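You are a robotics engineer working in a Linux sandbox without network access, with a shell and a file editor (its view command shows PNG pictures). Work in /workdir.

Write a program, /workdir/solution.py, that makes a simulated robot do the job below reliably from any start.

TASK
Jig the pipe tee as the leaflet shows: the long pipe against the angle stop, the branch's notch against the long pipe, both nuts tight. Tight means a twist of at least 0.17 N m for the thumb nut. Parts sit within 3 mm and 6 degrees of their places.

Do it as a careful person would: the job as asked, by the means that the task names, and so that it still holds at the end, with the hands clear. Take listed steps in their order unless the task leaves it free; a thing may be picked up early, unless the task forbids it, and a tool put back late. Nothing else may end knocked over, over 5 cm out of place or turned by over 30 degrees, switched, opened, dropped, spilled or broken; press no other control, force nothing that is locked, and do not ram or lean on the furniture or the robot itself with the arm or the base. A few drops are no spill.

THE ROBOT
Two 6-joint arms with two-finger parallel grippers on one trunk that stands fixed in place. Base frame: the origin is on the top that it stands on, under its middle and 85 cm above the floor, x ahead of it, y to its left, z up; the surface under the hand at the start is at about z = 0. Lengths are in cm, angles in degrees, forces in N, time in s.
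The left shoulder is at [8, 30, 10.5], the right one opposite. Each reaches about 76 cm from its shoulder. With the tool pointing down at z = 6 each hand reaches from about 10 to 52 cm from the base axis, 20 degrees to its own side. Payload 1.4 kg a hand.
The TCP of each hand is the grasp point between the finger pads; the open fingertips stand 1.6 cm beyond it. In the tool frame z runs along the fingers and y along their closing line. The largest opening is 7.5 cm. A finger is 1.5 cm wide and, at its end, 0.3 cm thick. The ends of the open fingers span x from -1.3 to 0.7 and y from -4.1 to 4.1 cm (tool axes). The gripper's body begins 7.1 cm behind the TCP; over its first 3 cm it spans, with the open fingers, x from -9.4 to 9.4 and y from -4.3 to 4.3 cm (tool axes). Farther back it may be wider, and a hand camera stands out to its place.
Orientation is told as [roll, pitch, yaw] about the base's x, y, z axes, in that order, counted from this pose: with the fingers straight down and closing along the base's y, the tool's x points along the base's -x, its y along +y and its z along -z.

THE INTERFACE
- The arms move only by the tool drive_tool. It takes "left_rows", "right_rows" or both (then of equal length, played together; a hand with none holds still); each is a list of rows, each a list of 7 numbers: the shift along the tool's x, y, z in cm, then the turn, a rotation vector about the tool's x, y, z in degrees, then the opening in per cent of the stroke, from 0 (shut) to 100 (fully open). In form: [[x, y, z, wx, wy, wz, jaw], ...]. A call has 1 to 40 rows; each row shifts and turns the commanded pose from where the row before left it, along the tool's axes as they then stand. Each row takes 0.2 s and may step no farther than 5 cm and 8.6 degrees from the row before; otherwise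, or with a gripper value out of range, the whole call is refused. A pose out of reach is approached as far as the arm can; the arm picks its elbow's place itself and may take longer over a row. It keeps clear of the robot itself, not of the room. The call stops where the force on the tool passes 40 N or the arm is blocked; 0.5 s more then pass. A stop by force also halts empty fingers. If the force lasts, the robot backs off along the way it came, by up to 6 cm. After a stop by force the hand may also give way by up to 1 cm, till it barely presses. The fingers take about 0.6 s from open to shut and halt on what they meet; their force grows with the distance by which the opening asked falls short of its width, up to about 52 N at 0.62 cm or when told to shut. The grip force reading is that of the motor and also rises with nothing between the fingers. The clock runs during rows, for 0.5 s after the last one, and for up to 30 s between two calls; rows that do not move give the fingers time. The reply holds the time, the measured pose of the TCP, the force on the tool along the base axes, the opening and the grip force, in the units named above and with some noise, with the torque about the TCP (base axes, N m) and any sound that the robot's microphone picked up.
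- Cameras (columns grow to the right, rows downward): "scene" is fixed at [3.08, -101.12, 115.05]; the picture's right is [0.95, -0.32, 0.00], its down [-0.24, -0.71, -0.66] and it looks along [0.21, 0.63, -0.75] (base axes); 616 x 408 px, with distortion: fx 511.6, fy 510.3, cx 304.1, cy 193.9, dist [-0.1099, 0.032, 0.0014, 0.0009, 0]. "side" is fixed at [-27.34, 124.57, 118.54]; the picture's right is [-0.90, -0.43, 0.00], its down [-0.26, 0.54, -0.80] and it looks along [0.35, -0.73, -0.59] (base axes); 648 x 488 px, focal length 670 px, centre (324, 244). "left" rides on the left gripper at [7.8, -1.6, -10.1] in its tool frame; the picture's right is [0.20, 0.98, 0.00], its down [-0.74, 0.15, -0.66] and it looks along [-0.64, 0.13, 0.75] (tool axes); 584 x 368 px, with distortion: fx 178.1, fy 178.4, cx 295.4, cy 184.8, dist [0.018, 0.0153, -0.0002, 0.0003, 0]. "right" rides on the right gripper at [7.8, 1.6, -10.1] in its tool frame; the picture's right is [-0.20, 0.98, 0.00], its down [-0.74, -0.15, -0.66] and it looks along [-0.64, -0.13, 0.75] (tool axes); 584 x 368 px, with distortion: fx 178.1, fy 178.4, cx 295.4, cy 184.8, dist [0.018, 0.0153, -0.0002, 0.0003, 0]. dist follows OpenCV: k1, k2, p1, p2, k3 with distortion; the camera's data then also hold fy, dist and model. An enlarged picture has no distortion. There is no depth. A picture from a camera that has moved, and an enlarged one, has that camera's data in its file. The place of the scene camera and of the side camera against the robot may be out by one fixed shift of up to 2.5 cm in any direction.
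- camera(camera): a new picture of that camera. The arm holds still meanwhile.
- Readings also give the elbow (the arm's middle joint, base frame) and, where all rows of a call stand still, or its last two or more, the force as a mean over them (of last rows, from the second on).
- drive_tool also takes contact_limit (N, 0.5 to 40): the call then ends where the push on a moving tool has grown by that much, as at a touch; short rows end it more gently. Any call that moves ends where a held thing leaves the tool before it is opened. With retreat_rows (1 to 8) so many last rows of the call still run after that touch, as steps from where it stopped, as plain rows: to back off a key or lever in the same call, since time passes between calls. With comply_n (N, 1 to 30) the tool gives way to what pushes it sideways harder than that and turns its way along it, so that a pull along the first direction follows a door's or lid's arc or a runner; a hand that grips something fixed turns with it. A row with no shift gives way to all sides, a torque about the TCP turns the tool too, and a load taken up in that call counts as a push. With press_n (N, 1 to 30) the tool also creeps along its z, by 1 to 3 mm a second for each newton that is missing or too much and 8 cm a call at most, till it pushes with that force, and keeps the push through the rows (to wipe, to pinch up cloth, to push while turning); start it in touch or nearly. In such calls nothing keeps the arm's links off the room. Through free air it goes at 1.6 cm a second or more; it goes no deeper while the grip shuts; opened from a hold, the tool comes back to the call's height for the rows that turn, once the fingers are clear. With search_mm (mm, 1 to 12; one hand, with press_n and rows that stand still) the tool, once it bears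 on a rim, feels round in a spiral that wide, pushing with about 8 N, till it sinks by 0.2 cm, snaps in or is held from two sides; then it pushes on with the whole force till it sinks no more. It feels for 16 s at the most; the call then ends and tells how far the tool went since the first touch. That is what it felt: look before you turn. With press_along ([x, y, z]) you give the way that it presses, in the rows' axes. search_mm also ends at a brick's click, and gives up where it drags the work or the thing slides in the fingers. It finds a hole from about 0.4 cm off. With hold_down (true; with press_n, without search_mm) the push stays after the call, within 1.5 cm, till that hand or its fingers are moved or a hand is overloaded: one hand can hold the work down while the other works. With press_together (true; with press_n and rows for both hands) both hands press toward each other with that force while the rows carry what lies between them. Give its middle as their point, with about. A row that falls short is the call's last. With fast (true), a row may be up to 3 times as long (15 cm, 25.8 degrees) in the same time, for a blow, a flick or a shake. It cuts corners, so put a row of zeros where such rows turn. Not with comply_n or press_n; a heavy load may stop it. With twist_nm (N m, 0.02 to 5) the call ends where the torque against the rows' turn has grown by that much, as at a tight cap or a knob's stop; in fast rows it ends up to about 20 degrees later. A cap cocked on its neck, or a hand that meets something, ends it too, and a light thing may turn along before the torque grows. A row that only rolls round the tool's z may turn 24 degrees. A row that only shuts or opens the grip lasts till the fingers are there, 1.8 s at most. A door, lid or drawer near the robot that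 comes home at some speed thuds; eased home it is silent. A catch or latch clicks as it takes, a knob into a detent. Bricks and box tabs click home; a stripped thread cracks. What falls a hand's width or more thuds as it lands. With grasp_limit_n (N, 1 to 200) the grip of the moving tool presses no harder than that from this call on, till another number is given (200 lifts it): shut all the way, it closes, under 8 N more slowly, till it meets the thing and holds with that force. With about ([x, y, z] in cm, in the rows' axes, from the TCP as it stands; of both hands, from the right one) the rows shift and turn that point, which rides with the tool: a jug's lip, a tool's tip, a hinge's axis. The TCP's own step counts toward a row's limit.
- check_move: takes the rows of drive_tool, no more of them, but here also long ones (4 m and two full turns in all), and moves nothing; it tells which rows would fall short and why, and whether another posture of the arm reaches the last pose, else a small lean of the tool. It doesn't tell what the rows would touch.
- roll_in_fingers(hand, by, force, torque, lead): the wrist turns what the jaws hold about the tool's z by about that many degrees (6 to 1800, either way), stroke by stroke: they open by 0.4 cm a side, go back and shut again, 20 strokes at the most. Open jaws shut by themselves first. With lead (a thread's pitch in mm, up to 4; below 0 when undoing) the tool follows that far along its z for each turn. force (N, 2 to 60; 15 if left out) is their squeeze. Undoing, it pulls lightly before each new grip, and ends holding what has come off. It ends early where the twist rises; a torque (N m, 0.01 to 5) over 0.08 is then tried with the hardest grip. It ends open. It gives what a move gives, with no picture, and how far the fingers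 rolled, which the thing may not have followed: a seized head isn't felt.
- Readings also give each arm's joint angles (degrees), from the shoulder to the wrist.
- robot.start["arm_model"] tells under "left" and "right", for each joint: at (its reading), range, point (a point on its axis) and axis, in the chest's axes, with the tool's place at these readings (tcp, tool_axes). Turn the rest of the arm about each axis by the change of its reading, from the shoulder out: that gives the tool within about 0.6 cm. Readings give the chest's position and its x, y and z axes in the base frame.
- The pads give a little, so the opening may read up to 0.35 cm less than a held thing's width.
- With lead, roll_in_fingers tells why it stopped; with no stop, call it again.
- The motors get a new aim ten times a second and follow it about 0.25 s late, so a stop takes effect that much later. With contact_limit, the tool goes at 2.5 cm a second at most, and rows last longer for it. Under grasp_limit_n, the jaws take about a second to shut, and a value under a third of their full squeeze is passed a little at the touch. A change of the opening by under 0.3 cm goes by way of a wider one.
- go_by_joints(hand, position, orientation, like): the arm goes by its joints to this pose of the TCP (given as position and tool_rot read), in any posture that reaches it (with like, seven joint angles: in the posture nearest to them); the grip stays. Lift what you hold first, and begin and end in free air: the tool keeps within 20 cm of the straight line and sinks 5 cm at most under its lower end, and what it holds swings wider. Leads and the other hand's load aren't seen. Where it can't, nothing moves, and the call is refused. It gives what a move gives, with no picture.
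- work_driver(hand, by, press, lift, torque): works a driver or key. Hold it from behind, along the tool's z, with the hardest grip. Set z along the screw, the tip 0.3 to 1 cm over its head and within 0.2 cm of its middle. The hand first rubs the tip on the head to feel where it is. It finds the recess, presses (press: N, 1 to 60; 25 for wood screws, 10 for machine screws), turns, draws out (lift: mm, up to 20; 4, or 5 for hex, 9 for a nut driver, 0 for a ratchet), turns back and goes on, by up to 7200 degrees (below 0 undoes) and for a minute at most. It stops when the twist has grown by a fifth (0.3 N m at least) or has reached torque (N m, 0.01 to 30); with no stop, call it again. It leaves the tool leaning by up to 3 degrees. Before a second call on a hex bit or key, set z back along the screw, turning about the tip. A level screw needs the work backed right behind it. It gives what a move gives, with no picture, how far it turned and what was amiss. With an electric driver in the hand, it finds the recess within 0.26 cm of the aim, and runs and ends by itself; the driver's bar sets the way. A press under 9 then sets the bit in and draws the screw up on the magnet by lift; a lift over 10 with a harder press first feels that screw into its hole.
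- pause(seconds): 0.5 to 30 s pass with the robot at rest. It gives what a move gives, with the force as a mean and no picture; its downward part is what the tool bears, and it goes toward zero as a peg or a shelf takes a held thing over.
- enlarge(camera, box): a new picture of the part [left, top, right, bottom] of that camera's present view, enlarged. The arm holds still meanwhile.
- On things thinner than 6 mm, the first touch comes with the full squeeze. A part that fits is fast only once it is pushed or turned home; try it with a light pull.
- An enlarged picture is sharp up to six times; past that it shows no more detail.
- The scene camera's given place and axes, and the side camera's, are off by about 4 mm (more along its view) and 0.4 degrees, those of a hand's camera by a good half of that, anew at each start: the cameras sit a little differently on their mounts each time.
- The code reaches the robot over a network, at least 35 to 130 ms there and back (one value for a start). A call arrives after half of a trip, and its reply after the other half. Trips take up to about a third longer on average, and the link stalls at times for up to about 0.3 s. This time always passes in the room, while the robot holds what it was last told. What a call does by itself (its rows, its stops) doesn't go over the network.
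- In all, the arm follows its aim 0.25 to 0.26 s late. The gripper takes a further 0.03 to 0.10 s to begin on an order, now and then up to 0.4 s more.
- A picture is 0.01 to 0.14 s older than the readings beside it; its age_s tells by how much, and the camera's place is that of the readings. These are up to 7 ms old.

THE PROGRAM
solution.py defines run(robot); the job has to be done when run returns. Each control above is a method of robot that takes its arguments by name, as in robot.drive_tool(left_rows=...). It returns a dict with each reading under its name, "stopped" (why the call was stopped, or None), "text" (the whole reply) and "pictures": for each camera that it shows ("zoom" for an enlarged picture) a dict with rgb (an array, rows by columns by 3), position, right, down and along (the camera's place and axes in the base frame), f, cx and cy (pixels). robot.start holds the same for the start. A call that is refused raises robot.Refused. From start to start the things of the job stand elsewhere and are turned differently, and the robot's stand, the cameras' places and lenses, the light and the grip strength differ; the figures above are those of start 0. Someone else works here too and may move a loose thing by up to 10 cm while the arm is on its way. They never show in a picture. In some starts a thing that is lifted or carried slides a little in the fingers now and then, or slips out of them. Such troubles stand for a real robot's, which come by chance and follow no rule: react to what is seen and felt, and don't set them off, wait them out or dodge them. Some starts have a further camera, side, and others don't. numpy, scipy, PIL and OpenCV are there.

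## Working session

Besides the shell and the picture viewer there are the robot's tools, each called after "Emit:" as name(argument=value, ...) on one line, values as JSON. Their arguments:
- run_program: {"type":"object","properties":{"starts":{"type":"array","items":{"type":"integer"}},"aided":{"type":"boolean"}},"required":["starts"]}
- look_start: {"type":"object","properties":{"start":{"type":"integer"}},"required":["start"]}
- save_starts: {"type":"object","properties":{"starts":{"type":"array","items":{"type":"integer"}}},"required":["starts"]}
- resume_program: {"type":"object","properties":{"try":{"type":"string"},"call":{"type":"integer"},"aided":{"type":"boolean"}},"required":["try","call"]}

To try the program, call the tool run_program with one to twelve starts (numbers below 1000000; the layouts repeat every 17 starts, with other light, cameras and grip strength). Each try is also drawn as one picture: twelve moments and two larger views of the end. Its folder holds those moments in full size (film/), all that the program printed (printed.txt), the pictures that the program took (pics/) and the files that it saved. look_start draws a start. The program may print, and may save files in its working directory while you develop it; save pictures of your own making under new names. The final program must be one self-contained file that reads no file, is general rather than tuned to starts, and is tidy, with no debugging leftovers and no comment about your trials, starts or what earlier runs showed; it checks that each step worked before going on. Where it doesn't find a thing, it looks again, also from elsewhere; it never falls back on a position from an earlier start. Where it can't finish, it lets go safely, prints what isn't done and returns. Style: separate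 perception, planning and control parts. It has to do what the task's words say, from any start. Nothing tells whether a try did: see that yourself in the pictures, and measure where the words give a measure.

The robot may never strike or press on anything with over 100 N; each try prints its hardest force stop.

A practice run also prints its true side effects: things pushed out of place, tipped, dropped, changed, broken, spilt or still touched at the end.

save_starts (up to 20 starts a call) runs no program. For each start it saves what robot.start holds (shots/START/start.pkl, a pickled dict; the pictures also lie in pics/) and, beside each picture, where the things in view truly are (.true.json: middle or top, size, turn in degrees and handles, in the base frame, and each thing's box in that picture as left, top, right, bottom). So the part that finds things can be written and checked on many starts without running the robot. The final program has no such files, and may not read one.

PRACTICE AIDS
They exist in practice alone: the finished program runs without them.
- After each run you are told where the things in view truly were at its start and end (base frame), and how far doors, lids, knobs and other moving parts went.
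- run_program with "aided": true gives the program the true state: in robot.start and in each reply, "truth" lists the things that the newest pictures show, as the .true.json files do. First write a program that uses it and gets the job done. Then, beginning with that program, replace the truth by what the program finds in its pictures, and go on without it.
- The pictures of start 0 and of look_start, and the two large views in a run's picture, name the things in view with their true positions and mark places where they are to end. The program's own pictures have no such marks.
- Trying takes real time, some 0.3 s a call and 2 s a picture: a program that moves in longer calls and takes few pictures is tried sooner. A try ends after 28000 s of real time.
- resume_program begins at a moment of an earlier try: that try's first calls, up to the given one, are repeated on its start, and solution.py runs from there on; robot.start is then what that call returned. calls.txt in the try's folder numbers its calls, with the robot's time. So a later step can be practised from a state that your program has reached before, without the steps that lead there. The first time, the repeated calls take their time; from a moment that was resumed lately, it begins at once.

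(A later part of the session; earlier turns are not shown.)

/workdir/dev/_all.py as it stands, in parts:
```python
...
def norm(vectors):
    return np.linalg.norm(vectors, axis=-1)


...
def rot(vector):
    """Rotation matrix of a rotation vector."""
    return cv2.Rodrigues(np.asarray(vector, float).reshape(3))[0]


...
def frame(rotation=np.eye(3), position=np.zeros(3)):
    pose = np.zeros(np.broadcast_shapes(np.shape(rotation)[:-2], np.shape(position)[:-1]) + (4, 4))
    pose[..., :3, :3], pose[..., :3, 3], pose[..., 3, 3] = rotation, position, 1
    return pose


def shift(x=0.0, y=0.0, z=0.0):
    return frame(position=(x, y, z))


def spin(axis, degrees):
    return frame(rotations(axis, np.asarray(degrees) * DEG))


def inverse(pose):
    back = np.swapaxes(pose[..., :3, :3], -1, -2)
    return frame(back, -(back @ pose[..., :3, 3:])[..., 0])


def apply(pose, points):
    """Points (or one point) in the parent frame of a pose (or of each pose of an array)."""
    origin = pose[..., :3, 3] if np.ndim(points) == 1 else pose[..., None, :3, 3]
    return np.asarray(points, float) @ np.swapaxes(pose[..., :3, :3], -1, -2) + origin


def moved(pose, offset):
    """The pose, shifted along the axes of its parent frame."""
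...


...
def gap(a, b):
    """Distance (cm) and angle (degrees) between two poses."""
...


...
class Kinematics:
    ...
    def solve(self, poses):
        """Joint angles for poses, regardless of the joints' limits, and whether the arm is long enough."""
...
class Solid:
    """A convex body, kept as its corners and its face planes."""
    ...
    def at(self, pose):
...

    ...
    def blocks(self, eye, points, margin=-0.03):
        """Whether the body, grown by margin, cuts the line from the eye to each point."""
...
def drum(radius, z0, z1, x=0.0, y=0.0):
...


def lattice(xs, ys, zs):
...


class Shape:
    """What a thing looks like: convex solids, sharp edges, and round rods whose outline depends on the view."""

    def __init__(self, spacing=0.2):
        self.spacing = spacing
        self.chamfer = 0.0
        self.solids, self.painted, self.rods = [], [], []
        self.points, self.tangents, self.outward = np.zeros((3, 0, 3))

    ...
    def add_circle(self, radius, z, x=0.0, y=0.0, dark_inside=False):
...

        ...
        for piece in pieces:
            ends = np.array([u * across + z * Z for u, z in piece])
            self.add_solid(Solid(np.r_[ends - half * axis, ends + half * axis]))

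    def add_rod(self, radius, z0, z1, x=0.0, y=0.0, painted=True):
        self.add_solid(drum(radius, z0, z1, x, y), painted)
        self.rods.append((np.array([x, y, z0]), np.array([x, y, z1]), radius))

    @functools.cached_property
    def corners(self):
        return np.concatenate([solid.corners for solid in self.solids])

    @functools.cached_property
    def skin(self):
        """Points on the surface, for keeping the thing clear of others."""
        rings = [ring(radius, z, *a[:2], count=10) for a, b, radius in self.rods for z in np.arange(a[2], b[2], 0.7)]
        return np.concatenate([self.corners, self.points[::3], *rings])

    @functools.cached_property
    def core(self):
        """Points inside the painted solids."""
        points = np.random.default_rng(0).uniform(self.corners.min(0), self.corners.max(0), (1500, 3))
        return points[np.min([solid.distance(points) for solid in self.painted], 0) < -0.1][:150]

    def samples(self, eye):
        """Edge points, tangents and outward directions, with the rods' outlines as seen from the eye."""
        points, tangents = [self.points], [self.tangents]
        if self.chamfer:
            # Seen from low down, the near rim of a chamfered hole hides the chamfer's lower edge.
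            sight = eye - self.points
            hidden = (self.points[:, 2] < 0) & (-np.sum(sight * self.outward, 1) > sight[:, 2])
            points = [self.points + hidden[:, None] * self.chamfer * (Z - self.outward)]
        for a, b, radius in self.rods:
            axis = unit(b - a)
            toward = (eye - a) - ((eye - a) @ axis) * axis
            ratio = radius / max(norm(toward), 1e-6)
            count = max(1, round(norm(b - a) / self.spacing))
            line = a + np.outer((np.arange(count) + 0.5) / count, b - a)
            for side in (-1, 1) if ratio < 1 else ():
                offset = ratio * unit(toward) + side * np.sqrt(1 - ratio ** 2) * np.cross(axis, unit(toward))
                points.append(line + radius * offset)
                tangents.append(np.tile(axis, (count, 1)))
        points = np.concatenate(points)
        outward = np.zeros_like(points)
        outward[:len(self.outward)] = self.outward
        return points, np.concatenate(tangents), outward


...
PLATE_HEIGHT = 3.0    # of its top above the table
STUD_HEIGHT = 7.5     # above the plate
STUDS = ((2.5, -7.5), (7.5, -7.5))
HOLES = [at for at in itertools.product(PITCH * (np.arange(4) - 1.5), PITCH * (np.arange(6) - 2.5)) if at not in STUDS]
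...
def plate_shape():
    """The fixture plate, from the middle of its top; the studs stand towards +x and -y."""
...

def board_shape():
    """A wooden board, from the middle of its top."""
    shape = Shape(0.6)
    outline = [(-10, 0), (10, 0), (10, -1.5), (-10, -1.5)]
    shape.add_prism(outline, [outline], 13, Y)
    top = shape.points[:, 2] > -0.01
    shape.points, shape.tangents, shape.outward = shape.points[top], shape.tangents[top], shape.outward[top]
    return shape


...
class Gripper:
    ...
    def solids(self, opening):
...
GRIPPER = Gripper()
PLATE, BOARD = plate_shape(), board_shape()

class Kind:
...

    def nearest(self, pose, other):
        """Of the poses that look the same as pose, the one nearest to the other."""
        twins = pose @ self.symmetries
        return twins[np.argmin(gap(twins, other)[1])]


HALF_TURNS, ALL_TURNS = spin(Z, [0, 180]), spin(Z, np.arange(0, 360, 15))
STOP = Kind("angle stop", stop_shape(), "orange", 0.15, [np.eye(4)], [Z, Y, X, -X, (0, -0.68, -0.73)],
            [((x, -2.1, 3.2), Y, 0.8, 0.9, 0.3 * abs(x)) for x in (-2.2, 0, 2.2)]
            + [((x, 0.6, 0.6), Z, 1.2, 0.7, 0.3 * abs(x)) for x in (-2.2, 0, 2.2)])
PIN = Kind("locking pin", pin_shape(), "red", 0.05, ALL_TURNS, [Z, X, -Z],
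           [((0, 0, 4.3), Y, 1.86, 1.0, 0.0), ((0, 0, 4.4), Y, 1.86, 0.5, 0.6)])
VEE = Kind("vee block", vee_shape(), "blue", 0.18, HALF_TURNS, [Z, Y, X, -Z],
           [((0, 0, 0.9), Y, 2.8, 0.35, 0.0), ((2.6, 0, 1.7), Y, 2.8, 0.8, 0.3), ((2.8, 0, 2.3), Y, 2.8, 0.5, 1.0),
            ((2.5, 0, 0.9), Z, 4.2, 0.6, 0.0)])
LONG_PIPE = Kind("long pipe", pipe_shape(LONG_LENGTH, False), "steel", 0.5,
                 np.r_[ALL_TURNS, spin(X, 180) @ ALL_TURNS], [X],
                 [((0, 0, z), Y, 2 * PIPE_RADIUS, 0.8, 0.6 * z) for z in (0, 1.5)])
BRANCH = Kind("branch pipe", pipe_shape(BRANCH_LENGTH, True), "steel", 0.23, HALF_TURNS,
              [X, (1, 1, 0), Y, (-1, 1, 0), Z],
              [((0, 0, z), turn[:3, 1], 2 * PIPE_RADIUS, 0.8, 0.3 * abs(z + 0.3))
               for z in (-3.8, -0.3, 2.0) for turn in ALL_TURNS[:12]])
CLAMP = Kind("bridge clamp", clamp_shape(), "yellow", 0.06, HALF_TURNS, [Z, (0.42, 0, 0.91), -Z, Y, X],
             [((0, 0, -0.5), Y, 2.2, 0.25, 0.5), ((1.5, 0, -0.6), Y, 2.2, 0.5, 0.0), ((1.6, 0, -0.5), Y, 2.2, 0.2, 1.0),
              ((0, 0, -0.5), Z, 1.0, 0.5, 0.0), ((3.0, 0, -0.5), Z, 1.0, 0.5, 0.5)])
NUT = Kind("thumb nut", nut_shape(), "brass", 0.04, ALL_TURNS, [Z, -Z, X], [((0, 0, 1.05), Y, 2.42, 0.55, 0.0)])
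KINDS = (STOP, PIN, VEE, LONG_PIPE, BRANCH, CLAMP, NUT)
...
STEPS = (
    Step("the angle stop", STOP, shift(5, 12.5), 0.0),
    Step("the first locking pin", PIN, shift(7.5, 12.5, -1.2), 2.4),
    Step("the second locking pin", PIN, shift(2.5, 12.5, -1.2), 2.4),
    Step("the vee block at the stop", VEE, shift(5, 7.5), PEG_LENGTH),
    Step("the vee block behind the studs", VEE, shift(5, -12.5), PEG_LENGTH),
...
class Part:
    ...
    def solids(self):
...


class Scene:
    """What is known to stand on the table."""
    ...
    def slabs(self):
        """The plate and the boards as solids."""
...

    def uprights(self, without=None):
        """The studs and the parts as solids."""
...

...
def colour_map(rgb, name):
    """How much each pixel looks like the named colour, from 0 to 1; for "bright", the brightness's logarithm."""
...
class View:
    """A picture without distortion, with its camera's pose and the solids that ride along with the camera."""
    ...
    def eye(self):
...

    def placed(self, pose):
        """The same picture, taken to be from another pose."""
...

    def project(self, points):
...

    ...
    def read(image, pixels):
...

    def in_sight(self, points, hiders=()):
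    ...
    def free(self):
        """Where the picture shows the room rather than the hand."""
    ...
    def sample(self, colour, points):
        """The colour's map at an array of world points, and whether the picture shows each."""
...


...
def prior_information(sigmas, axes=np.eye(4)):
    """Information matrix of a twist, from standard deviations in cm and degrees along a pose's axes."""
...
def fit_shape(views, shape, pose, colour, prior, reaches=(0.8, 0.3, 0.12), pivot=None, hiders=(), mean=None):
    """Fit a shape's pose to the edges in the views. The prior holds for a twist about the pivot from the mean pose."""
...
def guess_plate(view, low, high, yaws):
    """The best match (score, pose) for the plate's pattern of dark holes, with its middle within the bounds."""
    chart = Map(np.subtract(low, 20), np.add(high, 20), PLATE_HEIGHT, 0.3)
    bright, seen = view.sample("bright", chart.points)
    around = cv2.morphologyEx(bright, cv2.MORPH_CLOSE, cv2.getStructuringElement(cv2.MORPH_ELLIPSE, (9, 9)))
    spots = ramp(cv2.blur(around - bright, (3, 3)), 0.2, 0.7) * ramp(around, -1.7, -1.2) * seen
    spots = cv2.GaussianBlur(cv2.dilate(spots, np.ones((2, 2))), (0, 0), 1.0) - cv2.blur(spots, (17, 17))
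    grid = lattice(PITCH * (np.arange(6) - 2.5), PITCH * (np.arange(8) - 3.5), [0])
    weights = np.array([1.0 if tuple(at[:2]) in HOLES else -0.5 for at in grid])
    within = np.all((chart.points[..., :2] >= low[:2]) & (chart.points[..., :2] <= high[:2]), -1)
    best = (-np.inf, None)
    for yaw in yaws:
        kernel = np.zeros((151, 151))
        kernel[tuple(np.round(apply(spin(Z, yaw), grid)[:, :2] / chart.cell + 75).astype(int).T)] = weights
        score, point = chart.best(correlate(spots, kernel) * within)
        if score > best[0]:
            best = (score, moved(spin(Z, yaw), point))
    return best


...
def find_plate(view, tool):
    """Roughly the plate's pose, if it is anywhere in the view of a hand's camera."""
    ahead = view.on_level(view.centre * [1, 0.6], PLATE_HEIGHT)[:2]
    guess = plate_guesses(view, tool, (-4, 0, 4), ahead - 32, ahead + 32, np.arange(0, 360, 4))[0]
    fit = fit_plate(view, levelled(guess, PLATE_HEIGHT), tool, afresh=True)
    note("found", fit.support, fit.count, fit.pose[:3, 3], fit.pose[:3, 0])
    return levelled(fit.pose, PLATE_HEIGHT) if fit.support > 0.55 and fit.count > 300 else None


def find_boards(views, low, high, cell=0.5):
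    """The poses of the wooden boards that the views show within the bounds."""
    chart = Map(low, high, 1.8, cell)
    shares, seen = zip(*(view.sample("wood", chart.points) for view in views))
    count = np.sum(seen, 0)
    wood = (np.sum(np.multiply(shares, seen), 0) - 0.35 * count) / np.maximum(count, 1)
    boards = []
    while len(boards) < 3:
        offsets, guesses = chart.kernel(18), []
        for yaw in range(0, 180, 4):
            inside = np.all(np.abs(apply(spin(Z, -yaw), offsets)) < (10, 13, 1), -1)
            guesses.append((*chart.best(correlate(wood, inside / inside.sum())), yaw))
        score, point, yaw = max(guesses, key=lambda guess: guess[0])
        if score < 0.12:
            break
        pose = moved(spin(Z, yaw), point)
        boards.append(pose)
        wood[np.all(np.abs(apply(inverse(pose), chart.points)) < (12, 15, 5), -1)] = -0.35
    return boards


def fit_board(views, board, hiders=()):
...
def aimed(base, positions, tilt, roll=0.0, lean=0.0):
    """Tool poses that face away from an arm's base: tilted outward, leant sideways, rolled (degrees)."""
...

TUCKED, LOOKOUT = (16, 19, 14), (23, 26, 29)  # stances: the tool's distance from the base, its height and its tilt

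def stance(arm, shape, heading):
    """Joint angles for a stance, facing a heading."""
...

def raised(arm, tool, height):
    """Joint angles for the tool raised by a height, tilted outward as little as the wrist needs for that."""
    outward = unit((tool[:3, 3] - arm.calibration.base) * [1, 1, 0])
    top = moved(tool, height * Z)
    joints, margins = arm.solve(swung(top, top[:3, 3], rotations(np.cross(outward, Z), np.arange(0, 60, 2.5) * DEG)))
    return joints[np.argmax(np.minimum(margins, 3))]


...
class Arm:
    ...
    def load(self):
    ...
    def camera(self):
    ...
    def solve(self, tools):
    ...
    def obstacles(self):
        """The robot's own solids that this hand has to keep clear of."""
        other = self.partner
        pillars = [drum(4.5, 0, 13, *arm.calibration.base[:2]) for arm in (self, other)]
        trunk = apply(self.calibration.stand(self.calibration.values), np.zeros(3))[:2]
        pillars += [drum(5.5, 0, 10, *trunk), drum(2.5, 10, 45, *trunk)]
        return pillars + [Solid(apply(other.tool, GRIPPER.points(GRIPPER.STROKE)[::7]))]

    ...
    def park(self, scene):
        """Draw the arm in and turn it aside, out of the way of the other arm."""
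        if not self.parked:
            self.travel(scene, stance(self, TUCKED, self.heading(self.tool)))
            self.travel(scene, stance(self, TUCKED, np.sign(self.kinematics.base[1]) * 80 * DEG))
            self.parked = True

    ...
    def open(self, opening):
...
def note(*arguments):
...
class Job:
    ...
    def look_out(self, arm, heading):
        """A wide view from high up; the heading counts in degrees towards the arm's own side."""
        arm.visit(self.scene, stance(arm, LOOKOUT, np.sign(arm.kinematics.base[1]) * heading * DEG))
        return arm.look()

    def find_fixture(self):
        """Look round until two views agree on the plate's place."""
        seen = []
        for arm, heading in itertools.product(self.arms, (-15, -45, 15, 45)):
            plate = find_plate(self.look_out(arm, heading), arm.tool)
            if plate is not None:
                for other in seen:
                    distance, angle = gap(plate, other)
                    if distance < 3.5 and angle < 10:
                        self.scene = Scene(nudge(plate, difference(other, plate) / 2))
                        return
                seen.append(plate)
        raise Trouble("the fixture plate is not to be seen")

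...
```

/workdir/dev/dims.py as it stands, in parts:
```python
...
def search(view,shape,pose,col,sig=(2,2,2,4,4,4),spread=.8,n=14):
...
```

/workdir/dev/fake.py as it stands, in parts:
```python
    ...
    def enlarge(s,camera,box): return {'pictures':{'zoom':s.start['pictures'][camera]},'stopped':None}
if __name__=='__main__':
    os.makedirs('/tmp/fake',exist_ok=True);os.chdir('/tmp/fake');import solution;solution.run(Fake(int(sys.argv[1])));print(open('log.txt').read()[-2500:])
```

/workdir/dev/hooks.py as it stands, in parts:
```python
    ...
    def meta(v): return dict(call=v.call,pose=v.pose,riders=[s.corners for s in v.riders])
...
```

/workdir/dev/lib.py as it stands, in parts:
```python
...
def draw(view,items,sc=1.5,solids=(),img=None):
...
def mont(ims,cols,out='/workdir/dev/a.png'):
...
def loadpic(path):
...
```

View /workdir/dev/a.png

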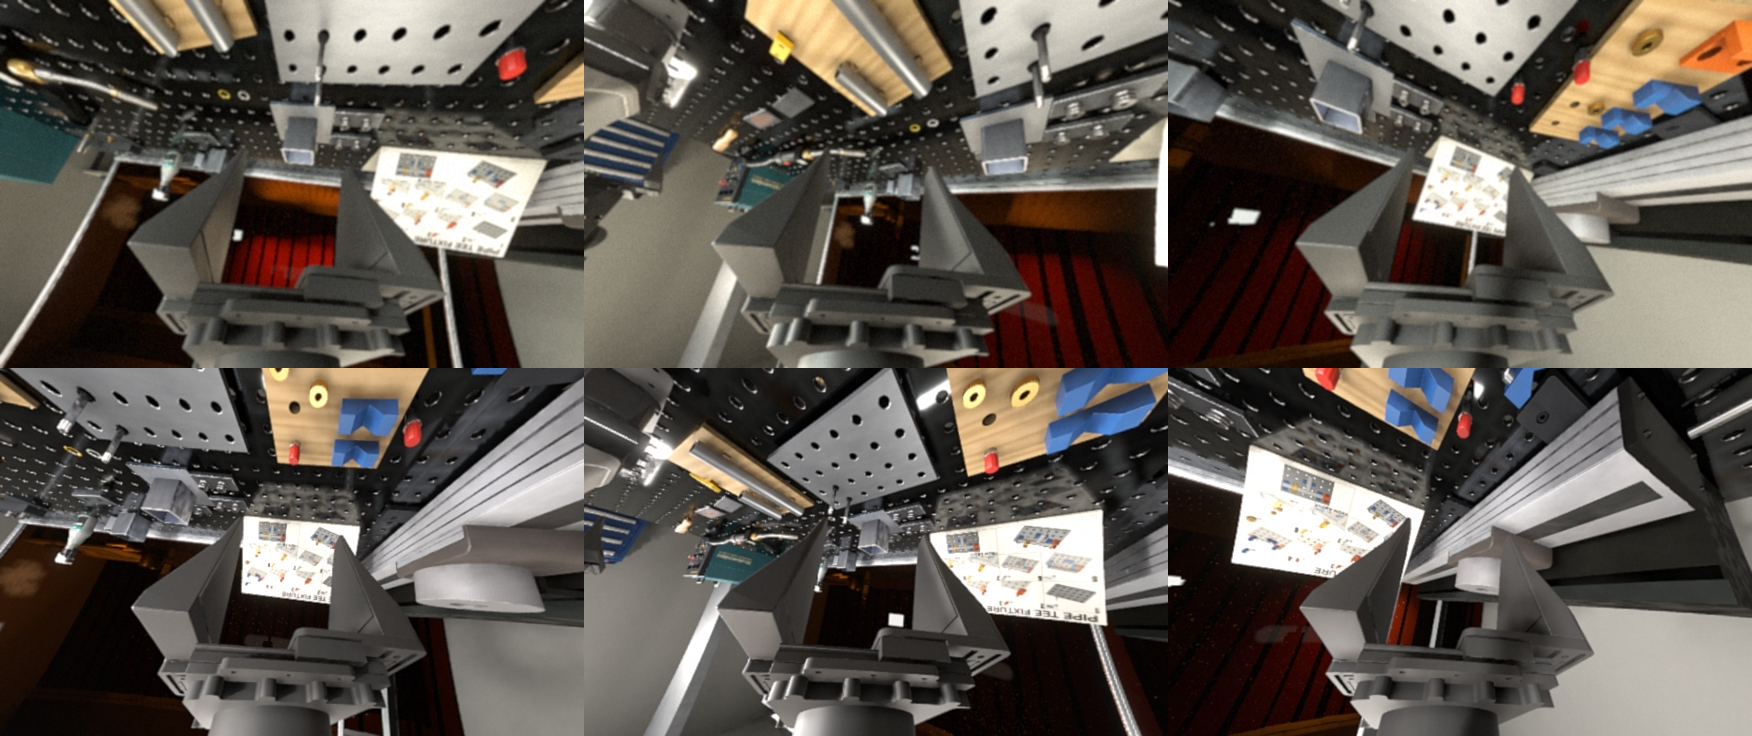

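```bash
cd /workdir && cat > dev/ed.py <<'E'
def sub(f,a,b,c=1):
    f='/workdir/src/'+f;s=open(f).read();assert a in s,(f,a);open(f,'w').write(s.replace(a,b,c))
def between(f,a,b,new):
    f='/workdir/src/'+f;s=open(f).read();i=s.index(a);j=s.index(b,i+1) if b else len(s);open(f,'w').write(s[:i]+new+s[j:])
E
python - <<'E'
import sys;sys.path.insert(0,'/workdir/dev')
from ed import *
between('g_planning.py','TUCKED, LOOKOUT','def raised','''def tucked(arm, heading):
    """Joint angles for the arm drawn in and facing a heading, with a wide view of the table before it."""
    base = arm.kinematics.base
    return arm.kinematics.solve(aimed(base, base + rot(heading * Z) @ [17, 0, 21.5], 20))[0]


''')
s=open('/workdir/src/i_control.py').read().replace('stance(self, TUCKED, ','tucked(self, ');open('/workdir/src/i_control.py','w').write(s)
sub('k_job.py','stance(arm, LOOKOUT, ','tucked(arm, ')
sub('i_control.py','''        pillars = [drum(4.5, 0, 13, *arm.calibration.base[:2]) for arm in (self, other)]
''','''        pillars = [drum(4.5, 0, 13, *self.calibration.base[:2]), drum(13, 0, 45, *other.calibration.base[:2])]
''')
sub('f_search.py',"weights = np.array([1.0 if tuple(at[:2]) in HOLES else -0.5 for at in grid])","weights = np.where(np.all(np.abs(grid) < (10, 15, 1), 1), 1.0, -0.5)")
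sub('f_search.py',"ahead - 32, ahead + 32, np.arange(0, 360, 4))[0]","ahead - 30, ahead + 30, np.arange(0, 180, 4))[0]")
sub('f_search.py','''    """Roughly the plate's pose, if it is anywhere in the view of a hand's camera."""''','''    """Roughly the plate's pose, but for a half turn, if it is anywhere in the view of a hand's camera."""''')
sub('f_search.py','def find_boards(','''def orient_plate(views, plate):
    """The plate's pose or that half a turn from it, whichever has the studs where the views show them."""
    prior = prior_information((0.05, 0.05, 0.05, 0.2, 0.2, 0.2))
    supports = [fit_shape(views, PLATE_MARKS, pose, "bright", prior, (0.2,)).support for pose in plate @ HALF_TURNS]
    note("orient", supports)
    return plate @ HALF_TURNS[np.argmax(supports)]


def find_boards(''')
sub('c_parts.py','def board_shape():','''def plate_marks_shape():
    """What tells one end of the plate from the other: the studs, and the holes opposite them."""
    shape = Shape(0.3)
    for x, y in STUDS:
        shape.add_rod(0.4, 0, STUD_HEIGHT, x, y, painted=False)
        shape.add_circle(0.81, 0, -x, -y, dark_inside=True)
    return shape


def board_shape():''')
sub('c_parts.py','PLATE, BOARD = plate_shape(), board_shape()','PLATE, PLATE_MARKS, BOARD = plate_shape(), plate_marks_shape(), board_shape()')
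sub('k_job.py','''                for other in seen:
''','''                for other in seen:
                    other = min(other @ HALF_TURNS, key=lambda pose: gap(pose, plate)[1])
''')
E
cat >> dev/lib.py <<'E'
import os
def run_dir(s): return sorted(glob.glob(f'/workdir/runs/*_start{s}'))[-1]
def pic_of(d,call,calls):
    """picture taken by the call-th call (1-based)"""
    n=sum(1 for c in calls[:call] if c[0] in('camera','enlarge'))
    fs=sorted(f for f in glob.glob(d+'/pics/*.png') if not os.path.basename(f).startswith('000'))
    return loadpic(fs[n-1])
def view_of(d,meta,calls): return View(pic_of(d,meta['call'],calls),meta['pose'],[Solid(c).at(meta['pose']) for c in meta['riders']])
E
cat > dev/t.py <<'E'
from lib import *
import _all
_all.note=print
for s in (26,28,29,30,31,32,1,4):
    d=run_dir(s);o=pickle.load(open(d+'/out.pkl','rb'));vs=[]
    for n in o['notes']:
        if n[0]=='plate' and n[3]>.6:
            v=view_of(d,n[1],o['calls']);vs.append(v.placed(o['plate']@inverse(n[2])@v.pose))
    print(s,o['plate'][0,0].round(1),end=' ');p=orient_plate(vs[:6],o['plate']);orient_plate(vs[:1],o['plate'])
E
python dev/t.py
```

```text
26 1.0 orient [np.float64(0.6320710443261248), np.float64(0.2824751378632471)]
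orient [np.float64(0.6043511174755447), np.float64(0.347463339242467)]
28 1.0 orient [np.float64(0.7319263382273171), np.float64(0.3025090202729589)]
orient [np.float64(0.7938578281698951), np.float64(0.3294416675624438)]
29 -1.0 orient [np.float64(0.3025507006218959), np.float64(0.7616900918186945)]
orient [np.float64(0.3622464145941897), np.float64(0.7431131432026813)]
30 -1.0 orient [np.float64(0.2695085101114244), np.float64(0.6847439749026432)]
orient [np.float64(0.3075257274097057), np.float64(0.7656075400654634)]
31 -1.0 orient [np.float64(0.29347876541955026), np.float64(0.7289186776997622)]
orient [np.float64(0.2784938686395364), np.float64(0.6823086204856594)]
32 -1.0 orient [np.float64(0.30977965755987985), np.float64(0.7560731221465146)]
orient [np.float64(0.39197154000472784), np.float64(0.7318962053238255)]
1 -1.0 orient [np.float64(0.30175007497564293), np.float64(0.755177242650656)]
orient [np.float64(0.3168979506445539), np.float64(0.7553170599647555)]
4 1.0 orient [np.float64(0.6601284996106845), np.float64(0.2808620871498413)]
orient [np.float64(0.7379228434818216), np.float64(0.36460631915109765)]
```

```bash
cd /workdir && cat > dev/t.py <<'E'
from lib import *
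ims=[]
for s in (29,):
    d=run_dir(s);o=pickle.load(open(d+'/out.pkl','rb'))
    for sv in o['survey']:
        for m in sv:
            v=view_of(d,m,o['calls']);im=draw(v,[(BOARD,b) for b in o['boards']],1);ims.append(cv2.resize(im,(584,368)));print(v.size,v.focal,v.eye)
mont(ims,3)
E
python dev/t.py
```

```text
[584 372] [287.8 287.8] [ 20.3  -19.97  23.18]
[584 372] [327.9 327.9] [  7.15 -20.1   21.38]
[584 372] [249. 249.] [ 38.28 -37.15  30.65]
[584 372] [304.9 304.9] [ 14.59 -46.69  24.3 ]
[584 372] [279.8 279.8] [15.02 36.13 22.38]
[584 372] [286. 286.] [18.42 19.95 24.6 ]
[584 372] [297.5 297.5] [35.04 14.65 29.76]
[584 372] [347.7 347.7] [ 4.75  8.39 26.53]
```

View /workdir/dev/a.png

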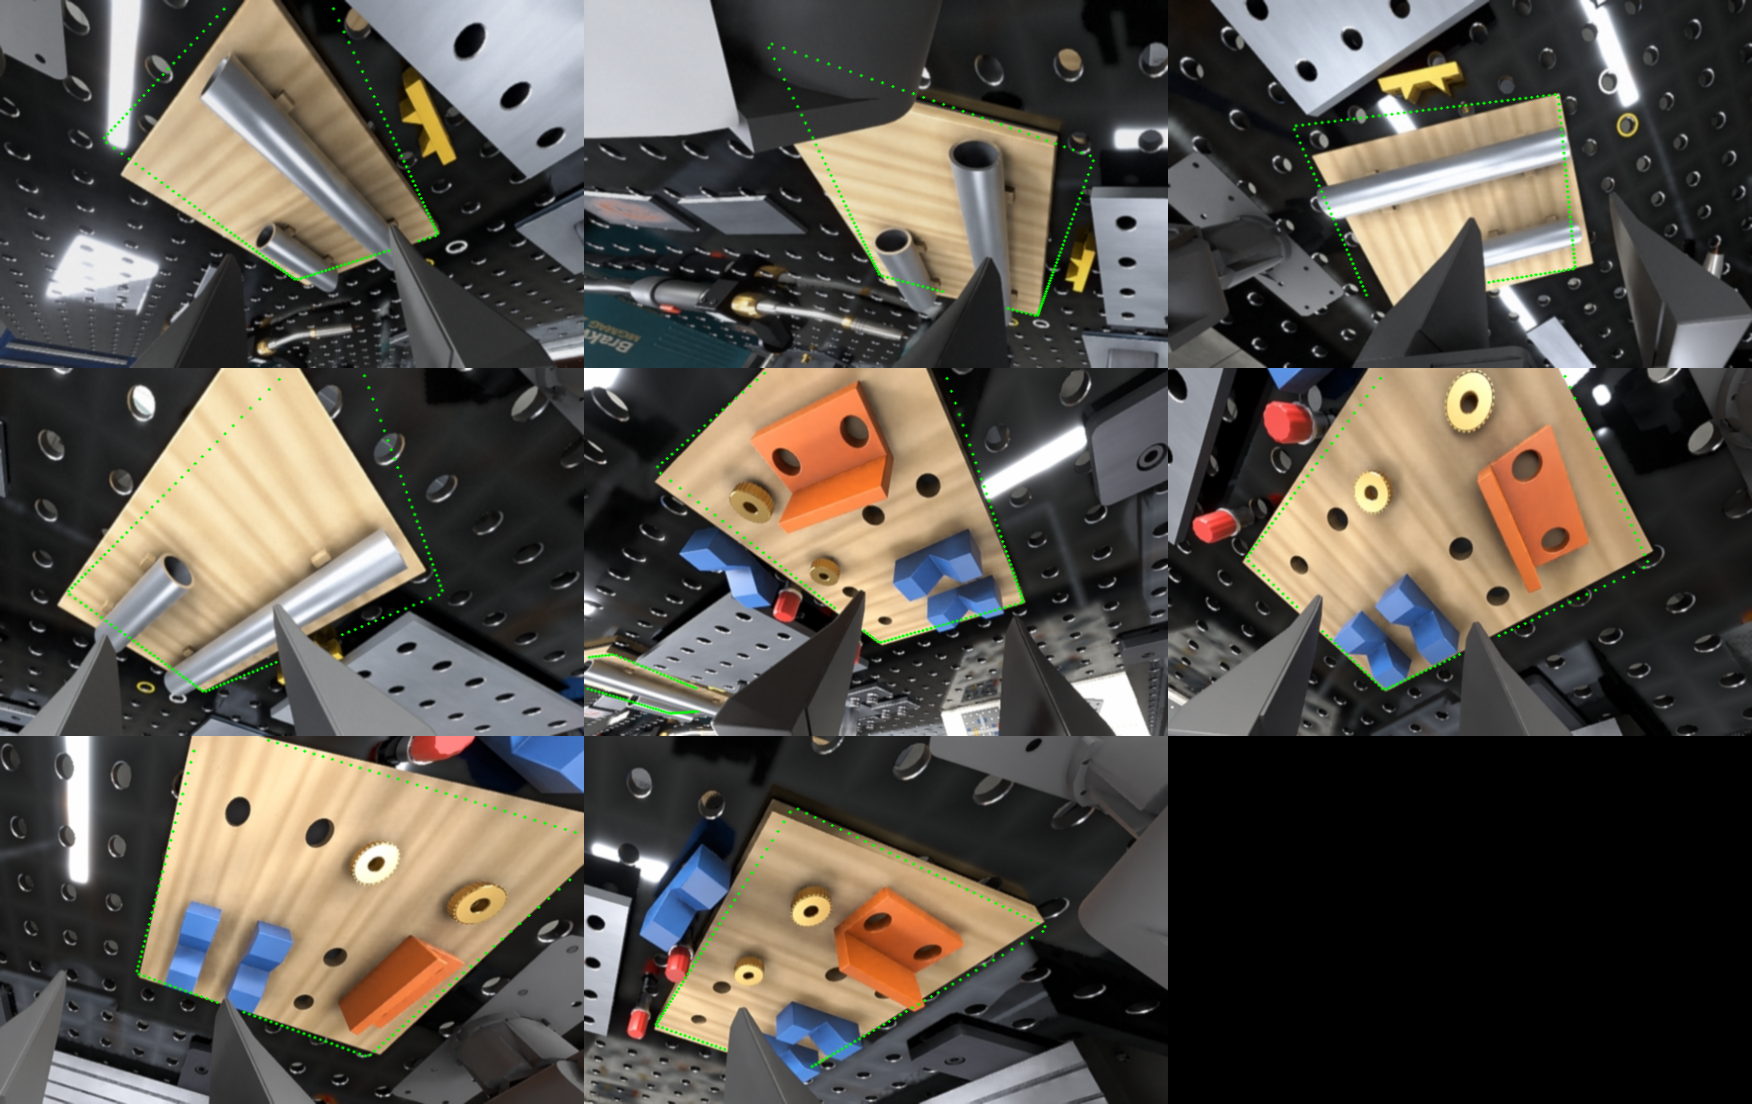

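```bash
cd /workdir && cat >> src/f_search.py <<'E'


class Hull:
    """For each colour and each cell of a block of space, how well the views agree that the cell has that colour."""

    CELL, HEIGHT, PAD = 0.5, 11.0, 30

    def __init__(self, views, low, high, colours, slabs):
        axes = [np.arange(a, b, self.CELL) for a, b in zip((*low[:2], 0.25), (*high[:2], self.HEIGHT))]
        grid = np.stack(np.meshgrid(*axes, indexing="ij"), -1).astype(np.float32)
        self.origin = grid[0, 0, 0]
        total, sums = np.zeros(grid.shape[:3]), {colour: np.zeros(grid.shape[:3]) for colour in colours}
        low_down = grid[:, :, :int(PLATE_HEIGHT / self.CELL)]
        for view in views:
            pixels, depth = view.project(grid.reshape(len(grid), -1, 3))
            weight = (view.read(view.free(), pixels) * (depth > 2)).reshape(total.shape)
            weight *= np.maximum(view.eye[2] - grid[..., 2], 0) * 400 / norm(grid - view.eye) ** 3
            shown = weight[:, :, :low_down.shape[2]]
            for slab in slabs:
                near = (shown > 0) & np.all((low_down > slab.low - 5) & (low_down < slab.high + [5, 5, 0]), -1)
                shown[near] *= ~slab.blocks(view.eye, low_down[near], -0.2)
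            total += weight
            for colour in colours:
                sums[colour] += weight * view.read(view.colour(colour), pixels).reshape(total.shape)
        self.shares = {colour: (sums[colour] / (total + 0.15)).astype(np.float32) ** 2 for colour in colours}

    def guesses(self, kind):
        """Poses at which a part of this kind fills its colour's cells, with their scores, the best first."""
        share = self.shares[kind.colour]
        stands_out = ndimage.gaussian_filter(share, 1.0) - ndimage.gaussian_filter(share, 4.0)
        cells = np.argwhere(stands_out > max(0.03, np.partition(stands_out.ravel(), -5000)[-5000]))
        if not len(cells):
            return np.zeros(0), np.zeros((0, 4, 4))
        padded = np.pad(share, self.PAD)
        strides = np.array(padded.strides) // padded.itemsize
        anchor, points, weights = kind.shape.probes
        scores, poses = [], []
        for turn in kind.attitudes:
            offsets = np.round(apply(turn, points - anchor) / self.CELL).astype(int) @ strides
            score = padded.ravel()[((cells + self.PAD) @ strides)[:, None] + offsets] @ weights
            tried = moved(turn, self.origin + cells * self.CELL - apply(turn, anchor))
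            lowest = tried[:, 2, 3] + apply(turn, kind.shape.corners)[:, 2].min()
            best = np.argsort(-score * (lowest > -0.5))[:200]
            scores.append(score[best] * (lowest[best] > -0.5))
            poses.append(tried[best])
        scores, poses = np.concatenate(scores), np.concatenate(poses)
        order = np.argsort(-scores)
        return scores[order], poses[order]


def colour_fill(view, kind, pose, hiders):
    """How much of a part's picture has the part's colour."""
    core = apply(pose, kind.shape.core)
    core = core[view.in_sight(core, hiders)]
    return view.sample(kind.colour, core)[0].mean() if len(core) else 0.0


def best_views(views, kind, pose, hiders, count=4):
    """The views that show a part best."""
    core = apply(pose, kind.shape.core[:40])
    merits = [view.in_sight(core, hiders).mean() ** 2 * (view.eye - core[0])[2] / norm(view.eye - core[0]) ** 2
              for view in views]
    return [views[i] for i in np.argsort(merits)[::-1][:count] if merits[i] > 0.15 * max(merits)]


def examine(views, kind, pose, hiders):
    """Fit a part near a guessed pose to several views; gives how convincing that is, and the pose."""
    if not views:
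        return 0.0, pose
    pivot = apply(pose, kind.middle)
    prior = prior_information((0.6, 0.6, 0.4, 4, 4, 8)) + kind.stiffness(pose)
    pose = fit_shape(views, kind.shape, pose, kind.colour, prior, (0.9, 0.6, 0.4), pivot, hiders).pose
    prior = prior_information((0.15, 0.15, 0.15, 1, 1, 1))
    fits = [fit_shape([view], kind.shape, pose, kind.colour, prior, (0.35, 0.15), pivot, hiders) for view in views]
    merits = [fit.support * (0.5 + 0.5 * colour_fill(view, kind, fit.pose, hiders)) for fit, view in zip(fits, views)]
    return np.average(merits, weights=[fit.count + 1 for fit in fits]), pose


def find_parts(views, hull, kind, count, scene):
    """Up to so many parts of a kind that the scene does not hold yet."""
    scores, poses = hull.guesses(kind)
    hiders = scene.slabs() + scene.uprights()
    core = kind.shape.core[:30]
    open_ = scores > 0.04
    for part in scene.parts:
        open_[open_] = ~overlap(apply(poses[open_], core), part.solids())
    found = []
    for _ in range(count + 3):
        if not open_.any():
            break
        first = np.argmax(open_)
        middles = apply(poses, kind.middle)
        rivals = open_ & (norm(middles - middles[first]) < 2.5) & (scores > 0.6 * scores[first])
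        chosen, near, tried = best_views(views, kind, poses[first], hiders), nearby(hiders, middles[first], 16), []
        while rivals.any() and len(tried) < 8:
            guess = poses[np.argmax(rivals)]
            tried.append(examine(chosen, kind, guess, near))
            rivals[rivals] = kind.unlike(poses[rivals], guess) > 1.0
        merit, pose = max(tried, key=lambda item: item[0])
        note("guess", kind, scores[first], [round(t[0], 2) for t in tried], apply(pose, kind.middle))
        if merit > 0.4:
            found.append((merit, Part(kind, pose)))
            open_[open_] = ~overlap(apply(poses[open_], core), found[-1][1].solids())
        open_ &= norm(middles - middles[first]) > 2.5
        if sum(merit > 0.6 for merit, _ in found) >= count:
            break
    return [part for _, part in sorted(found, key=lambda item: -item[0])[:count]]
E
python - <<'E'
import sys;sys.path.insert(0,'/workdir/dev')
from ed import *
sub('b_shapes.py','''    def samples(self, eye):''','''    @functools.cached_property
    def probes(self):
        """A point deep inside the paint, and points inside and just outside it with weights for and against."""
        painted = np.concatenate([solid.corners for solid in self.painted])
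        points = np.random.default_rng(0).uniform(painted.min(0) - 1.2, painted.max(0) + 1.2, (4000, 3))
        distance = np.min([solid.distance(points) for solid in self.painted], 0)
        inside, outside = points[distance < -0.1][:90], points[(distance > 0.5) & (distance < 1.2)][:90]
        anchor = points[np.argmin(distance + 0.1 * norm(points - inside.mean(0)))]
        return anchor, np.r_[inside, outside], np.r_[np.full(len(inside), 1 / len(inside)),
                                                     np.full(len(outside), -1 / len(outside))]

    def samples(self, eye):''')
sub('b_shapes.py','class Shape:','''def nearby(solids, point, reach):
    return [solid for solid in solids if solid.distance(point) < reach]


def overlap(points, solids):
    """For each row of points, whether a good share of them lies in the solids."""
    return (np.min([solid.distance(points) for solid in solids], 0) < 0.1).mean(-1) > 0.15


class Shape:''')
sub('c_parts.py','''    def nearest(self, pose, other):''','''    @functools.cached_property
    def attitudes(self):
        """The turns in which it may lie, finely enough for a search."""
        step = 15 / 2 ** int(np.log2(max(norm(self.shape.corners - self.middle).max() / 2.8, 1)))
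        found = np.zeros((0, 4, 4))
        for rest, yaw in itertools.product(self.rests, np.arange(0, 360, step)):
            turn = spin(Z, yaw) @ frame(rest[:3, :3])
            if not np.any(np.abs(found[:, None] - turn @ self.symmetries).max((2, 3)) < 0.01):
                found = np.r_[found, [turn]]
        return found

    def unlike(self, poses, other):
        """How far, at the most, its corners lie apart between each of the poses and the other."""
        corners = lattice(*zip(self.shape.corners.min(0), self.shape.corners.max(0)))
        twins = apply(other @ self.symmetries, corners)
        return norm(apply(poses, corners)[..., None, :, :] - twins).max(-1).min(-1)

    def stiffness(self, pose):
        """An information matrix that keeps a round part from turning about its own axis in a fit."""
        return prior_information((99, 99, 99, 999, 999, 0.01 if len(self.symmetries) > 2 else 999), pose)

    def nearest(self, pose, other):''')
E
cat > dev/det.py <<'E'
from lib import *
import _all
COUNTS=[(k,sum(s.kind is k for s in STEPS)) for k in (STOP,VEE,PIN,CLAMP,NUT,LONG_PIPE,BRANCH)]
NAMES={'branch pipe':'notched branch pipe'}
def load_run(s):
    d=run_dir(s);o=pickle.load(open(d+'/out.pkl','rb'));vs=[]
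    for n in o['notes']:
        if n[0]=='plate' and n[3]>.6:
            v=view_of(d,n[1],o['calls']);vs.append(v.placed(o['plate']@inverse(n[2])@v.pose))
    plate=orient_plate(vs,o['plate'])
    vs+=[view_of(d,m,o['calls']) for m in sum(o['survey'],[])+o.get('over',[])]
    sc=Scene(plate);sc.boards=o['boards'];return o,sc,vs
def truth_of(n):
    th={}
    for c in ('scene','side','left','right'):
        for t in json.load(open(f'/workdir/shots/{n%17}/pics/000_{c}.true.json'))['things']: th[(t['name'],str(t.get('centre')))]=t
    return list(th.values())
Y0={0:-9,1:6,2:1,3:-9,4:-9,5:21,6:-4,7:11,8:-9,9:1,10:31,11:-9,12:-9,13:1,14:6,15:-9,16:41}
def report(s,sc):
    T=shift(32.5,Y0[s%17],3)@inverse(sc.plate);tr=truth_of(s);out=[]
    for p in sc.parts:
        m=apply(T,p.middle);c=[t for t in tr if t['name']==NAMES.get(p.kind.name,p.kind.name)]
        t=min(c,key=lambda t:norm(m-t['centre']));e=m-t['centre']
        out.append(f"{p.kind.name.split()[0]}{'!!' if norm(e)>1 else ''}({e[0]:.1f} {e[1]:.1f} {e[2]:.1f})")
    return f'{len(sc.parts)} '+' '.join(out)
if __name__=='__main__':
  verbose='-v' in sys.argv
  for s in [int(a) for a in sys.argv[1:] if a[0]!='-']:
    o,sc,vs=load_run(s);t0=time.time()
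    if verbose:_all.note=lambda *a:print('  ',*a)
    pts=np.concatenate([b.corners for b in sc.slabs()]);lo,hi=pts.min(0)-12,pts.max(0)+12
    sc.boards=find_boards(vs,lo,hi)
    sc.boards=[fit_board(vs,b).pose for b in sc.boards];t1=time.time()
    H=Hull(vs,lo,hi,{k.colour for k in KINDS},sc.slabs());t2=time.time()
    for k,n in COUNTS: sc.parts+=find_parts(vs,H,k,n,sc)
    print(s,report(s,sc),[b[2,3].round(2) for b in sc.boards],'t %.1f %.1f %.1f'%(t1-t0,t2-t1,time.time()-t2))
    ims=[cv2.resize(draw(v,[(p.kind.shape,p.pose) for p in sc.parts]+[(BOARD,b,(255,0,255)) for b in sc.boards],1),(584,368)) for v in [view_of(run_dir(s),m,o['calls']) for m in sum(o['survey'],[])]]
    mont(ims,3)
E
python dev/det.py -v 29 | sed 's/np.float64//g; s/\(\.[0-9][0-9]\)[0-9]*/\1/g'
```

```text
   guess angle stop 0.70 [(0.46), (0.73), (0.46), (0.46), (0.46), (0.73), (0.47), (0.18)] [18.84 25.67  4.34]
   guess vee block 0.61 [(0.66), (0.39), (0.66), (0.39), (0.53), (0.48), (0.54), (0.64)] [36.2  26.55  2.99]
   guess vee block 0.59 [(0.43), (0.43), (0.69), (0.52), (0.43), (0.44), (0.52), (0.69)] [21.46  9.95  1.93]
   guess vee block 0.55 [(0.65), (0.36), (0.65), (0.36), (0.4), (0.39), (0.39), (0.36)] [30.23 26.91  2.96]
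   guess locking pin 0.68 [(0.54), (0.23), (0.55), (0.7), (0.29), (0.28), (0.22), (0.27)] [26.24 11.17  2.79]
   guess locking pin 0.68 [(0.65), (0.47), (0.4), (0.26), (0.26), (0.38), (0.27), (0.3)] [36.84  9.38  2.78]
   guess bridge clamp 0.52 [(0.66), (0.51), (0.66), (0.51), (0.51), (0.66), (0.37), (0.36)] [ 33.61 -26.66   1.01]
   guess thumb nut 0.41 [(0.22), (0.31), (0.26), (0.32), (0.23), (0.24), (0.28), (0.24)] [ 31.37 -25.62   1.96]
   guess thumb nut 0.36 [(0.3), (0.29), (0.28), (0.25), (0.28), (0.2), (0.38), (0.23)] [ 35.67 -26.94   1.98]
   guess thumb nut 0.31 [(0.31), (0.11), (0.2), (0.08), (0.3), (0.15), (0.26)] [ 36.   -27.51   1.75]
   guess thumb nut 0.30 [(0.24), (0.22), (0.23), (0.22), (0.21), (0.27), (0.38), (0.25)] [18.34 18.6   3.28]
   guess thumb nut 0.30 [(0.29)] [ 34.14 -26.63   0.87]
   guess long pipe 0.64 [(0.63), (0.63), (0.63), (0.52), (0.63), (0.52), (0.63), (0.52)] [ 31.26 -34.8    3.21]
   guess branch pipe 0.67 [(0.49), (0.49), (0.47), (0.47), (0.5), (0.49), (0.48), (0.46)] [ 34.18 -45.51   3.33]
   guess branch pipe 0.42 [(0.12), (0.18), (0.17), (0.14), (0.16), (0.12), (0.09), (0.11)] [37.33  0.24  4.96]
   guess branch pipe 0.42 [(0.12), (0.12), (0.17), (0.09), (0.12), (0.11), (0.12), (0.11)] [41.45  1.2   3.78]
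   guess branch pipe 0.41 [(0.13), (0.07), (0.09), (0.15), (0.08), (0.12), (0.13), (0.12)] [ 28.28 -17.89   2.87]
29 9 angle(-0.1 -0.1 -0.1) vee(0.1 -0.0 -0.2) vee(-0.1 0.1 -0.0) vee(-0.1 0.1 -0.0) locking(-0.0 -0.0 -0.0) locking(0.1 -0.1 -0.0) bridge(0.0 -0.1 -0.1) long(0.1 -0.0 -0.1) branch(-0.2 -0.1 0.0) [(2.09), (1.56)] t 1.7 3.5 18.5
```

View /workdir/dev/a.png

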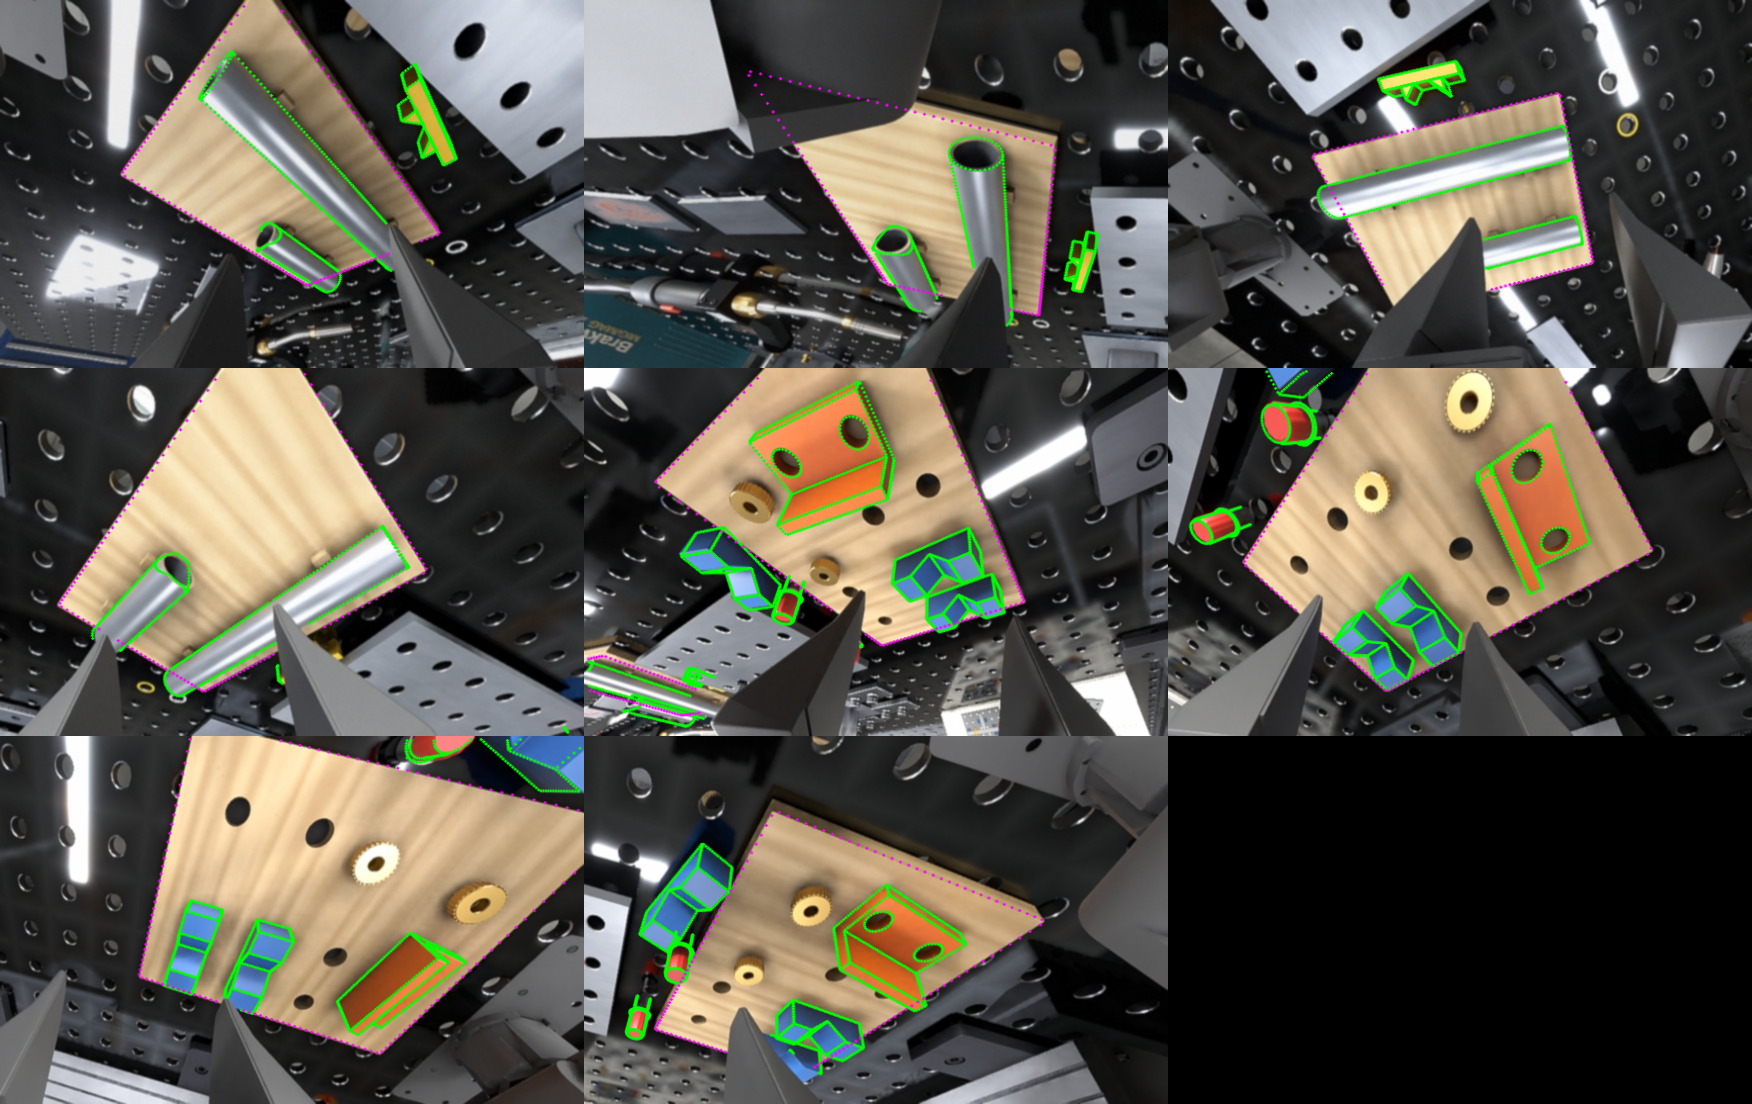

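```bash
cd /workdir && cat > dev/t.py <<'E'
from det import *
ims=[]
for s in (26,28,29,30,31,32,1,4):
    o,sc,vs=load_run(s);T=sc.plate@inverse(shift(32.5,Y0[s%17],3))
    t=[t for t in truth_of(s) if t['name']=='thumb nut'][0];p=apply(T,np.array(t['centre']))
    row=[];row2=[]
    for v in best_views(vs,NUT,shift(*p-[0,0,.8]),[],4):
        u,d=v.project(p);r=2.6*v.focal[0]/d
        M=np.array([[110/(2*r),0,55-u[0]*110/(2*r)],[0,110/(2*r),55-u[1]*110/(2*r)]])
        c=cv2.warpAffine(v.rgb,M,(110,110));hsv=cv2.cvtColor(c,cv2.COLOR_RGB2HSV)
        g=lambda a:np.repeat((np.clip(a,0,1)*255).astype(np.uint8)[...,None],3,2)
        row+=[(c[...,::-1]*255).astype(np.uint8),g((hsv[...,0]-20)/45),g(hsv[...,1]),g(colour_map(c,'brass'))]
    while len(row)<16: row.append(row[0]*0)
    ims+=row
mont(ims,16)
E
python dev/t.py
```

```text
(no output)
```

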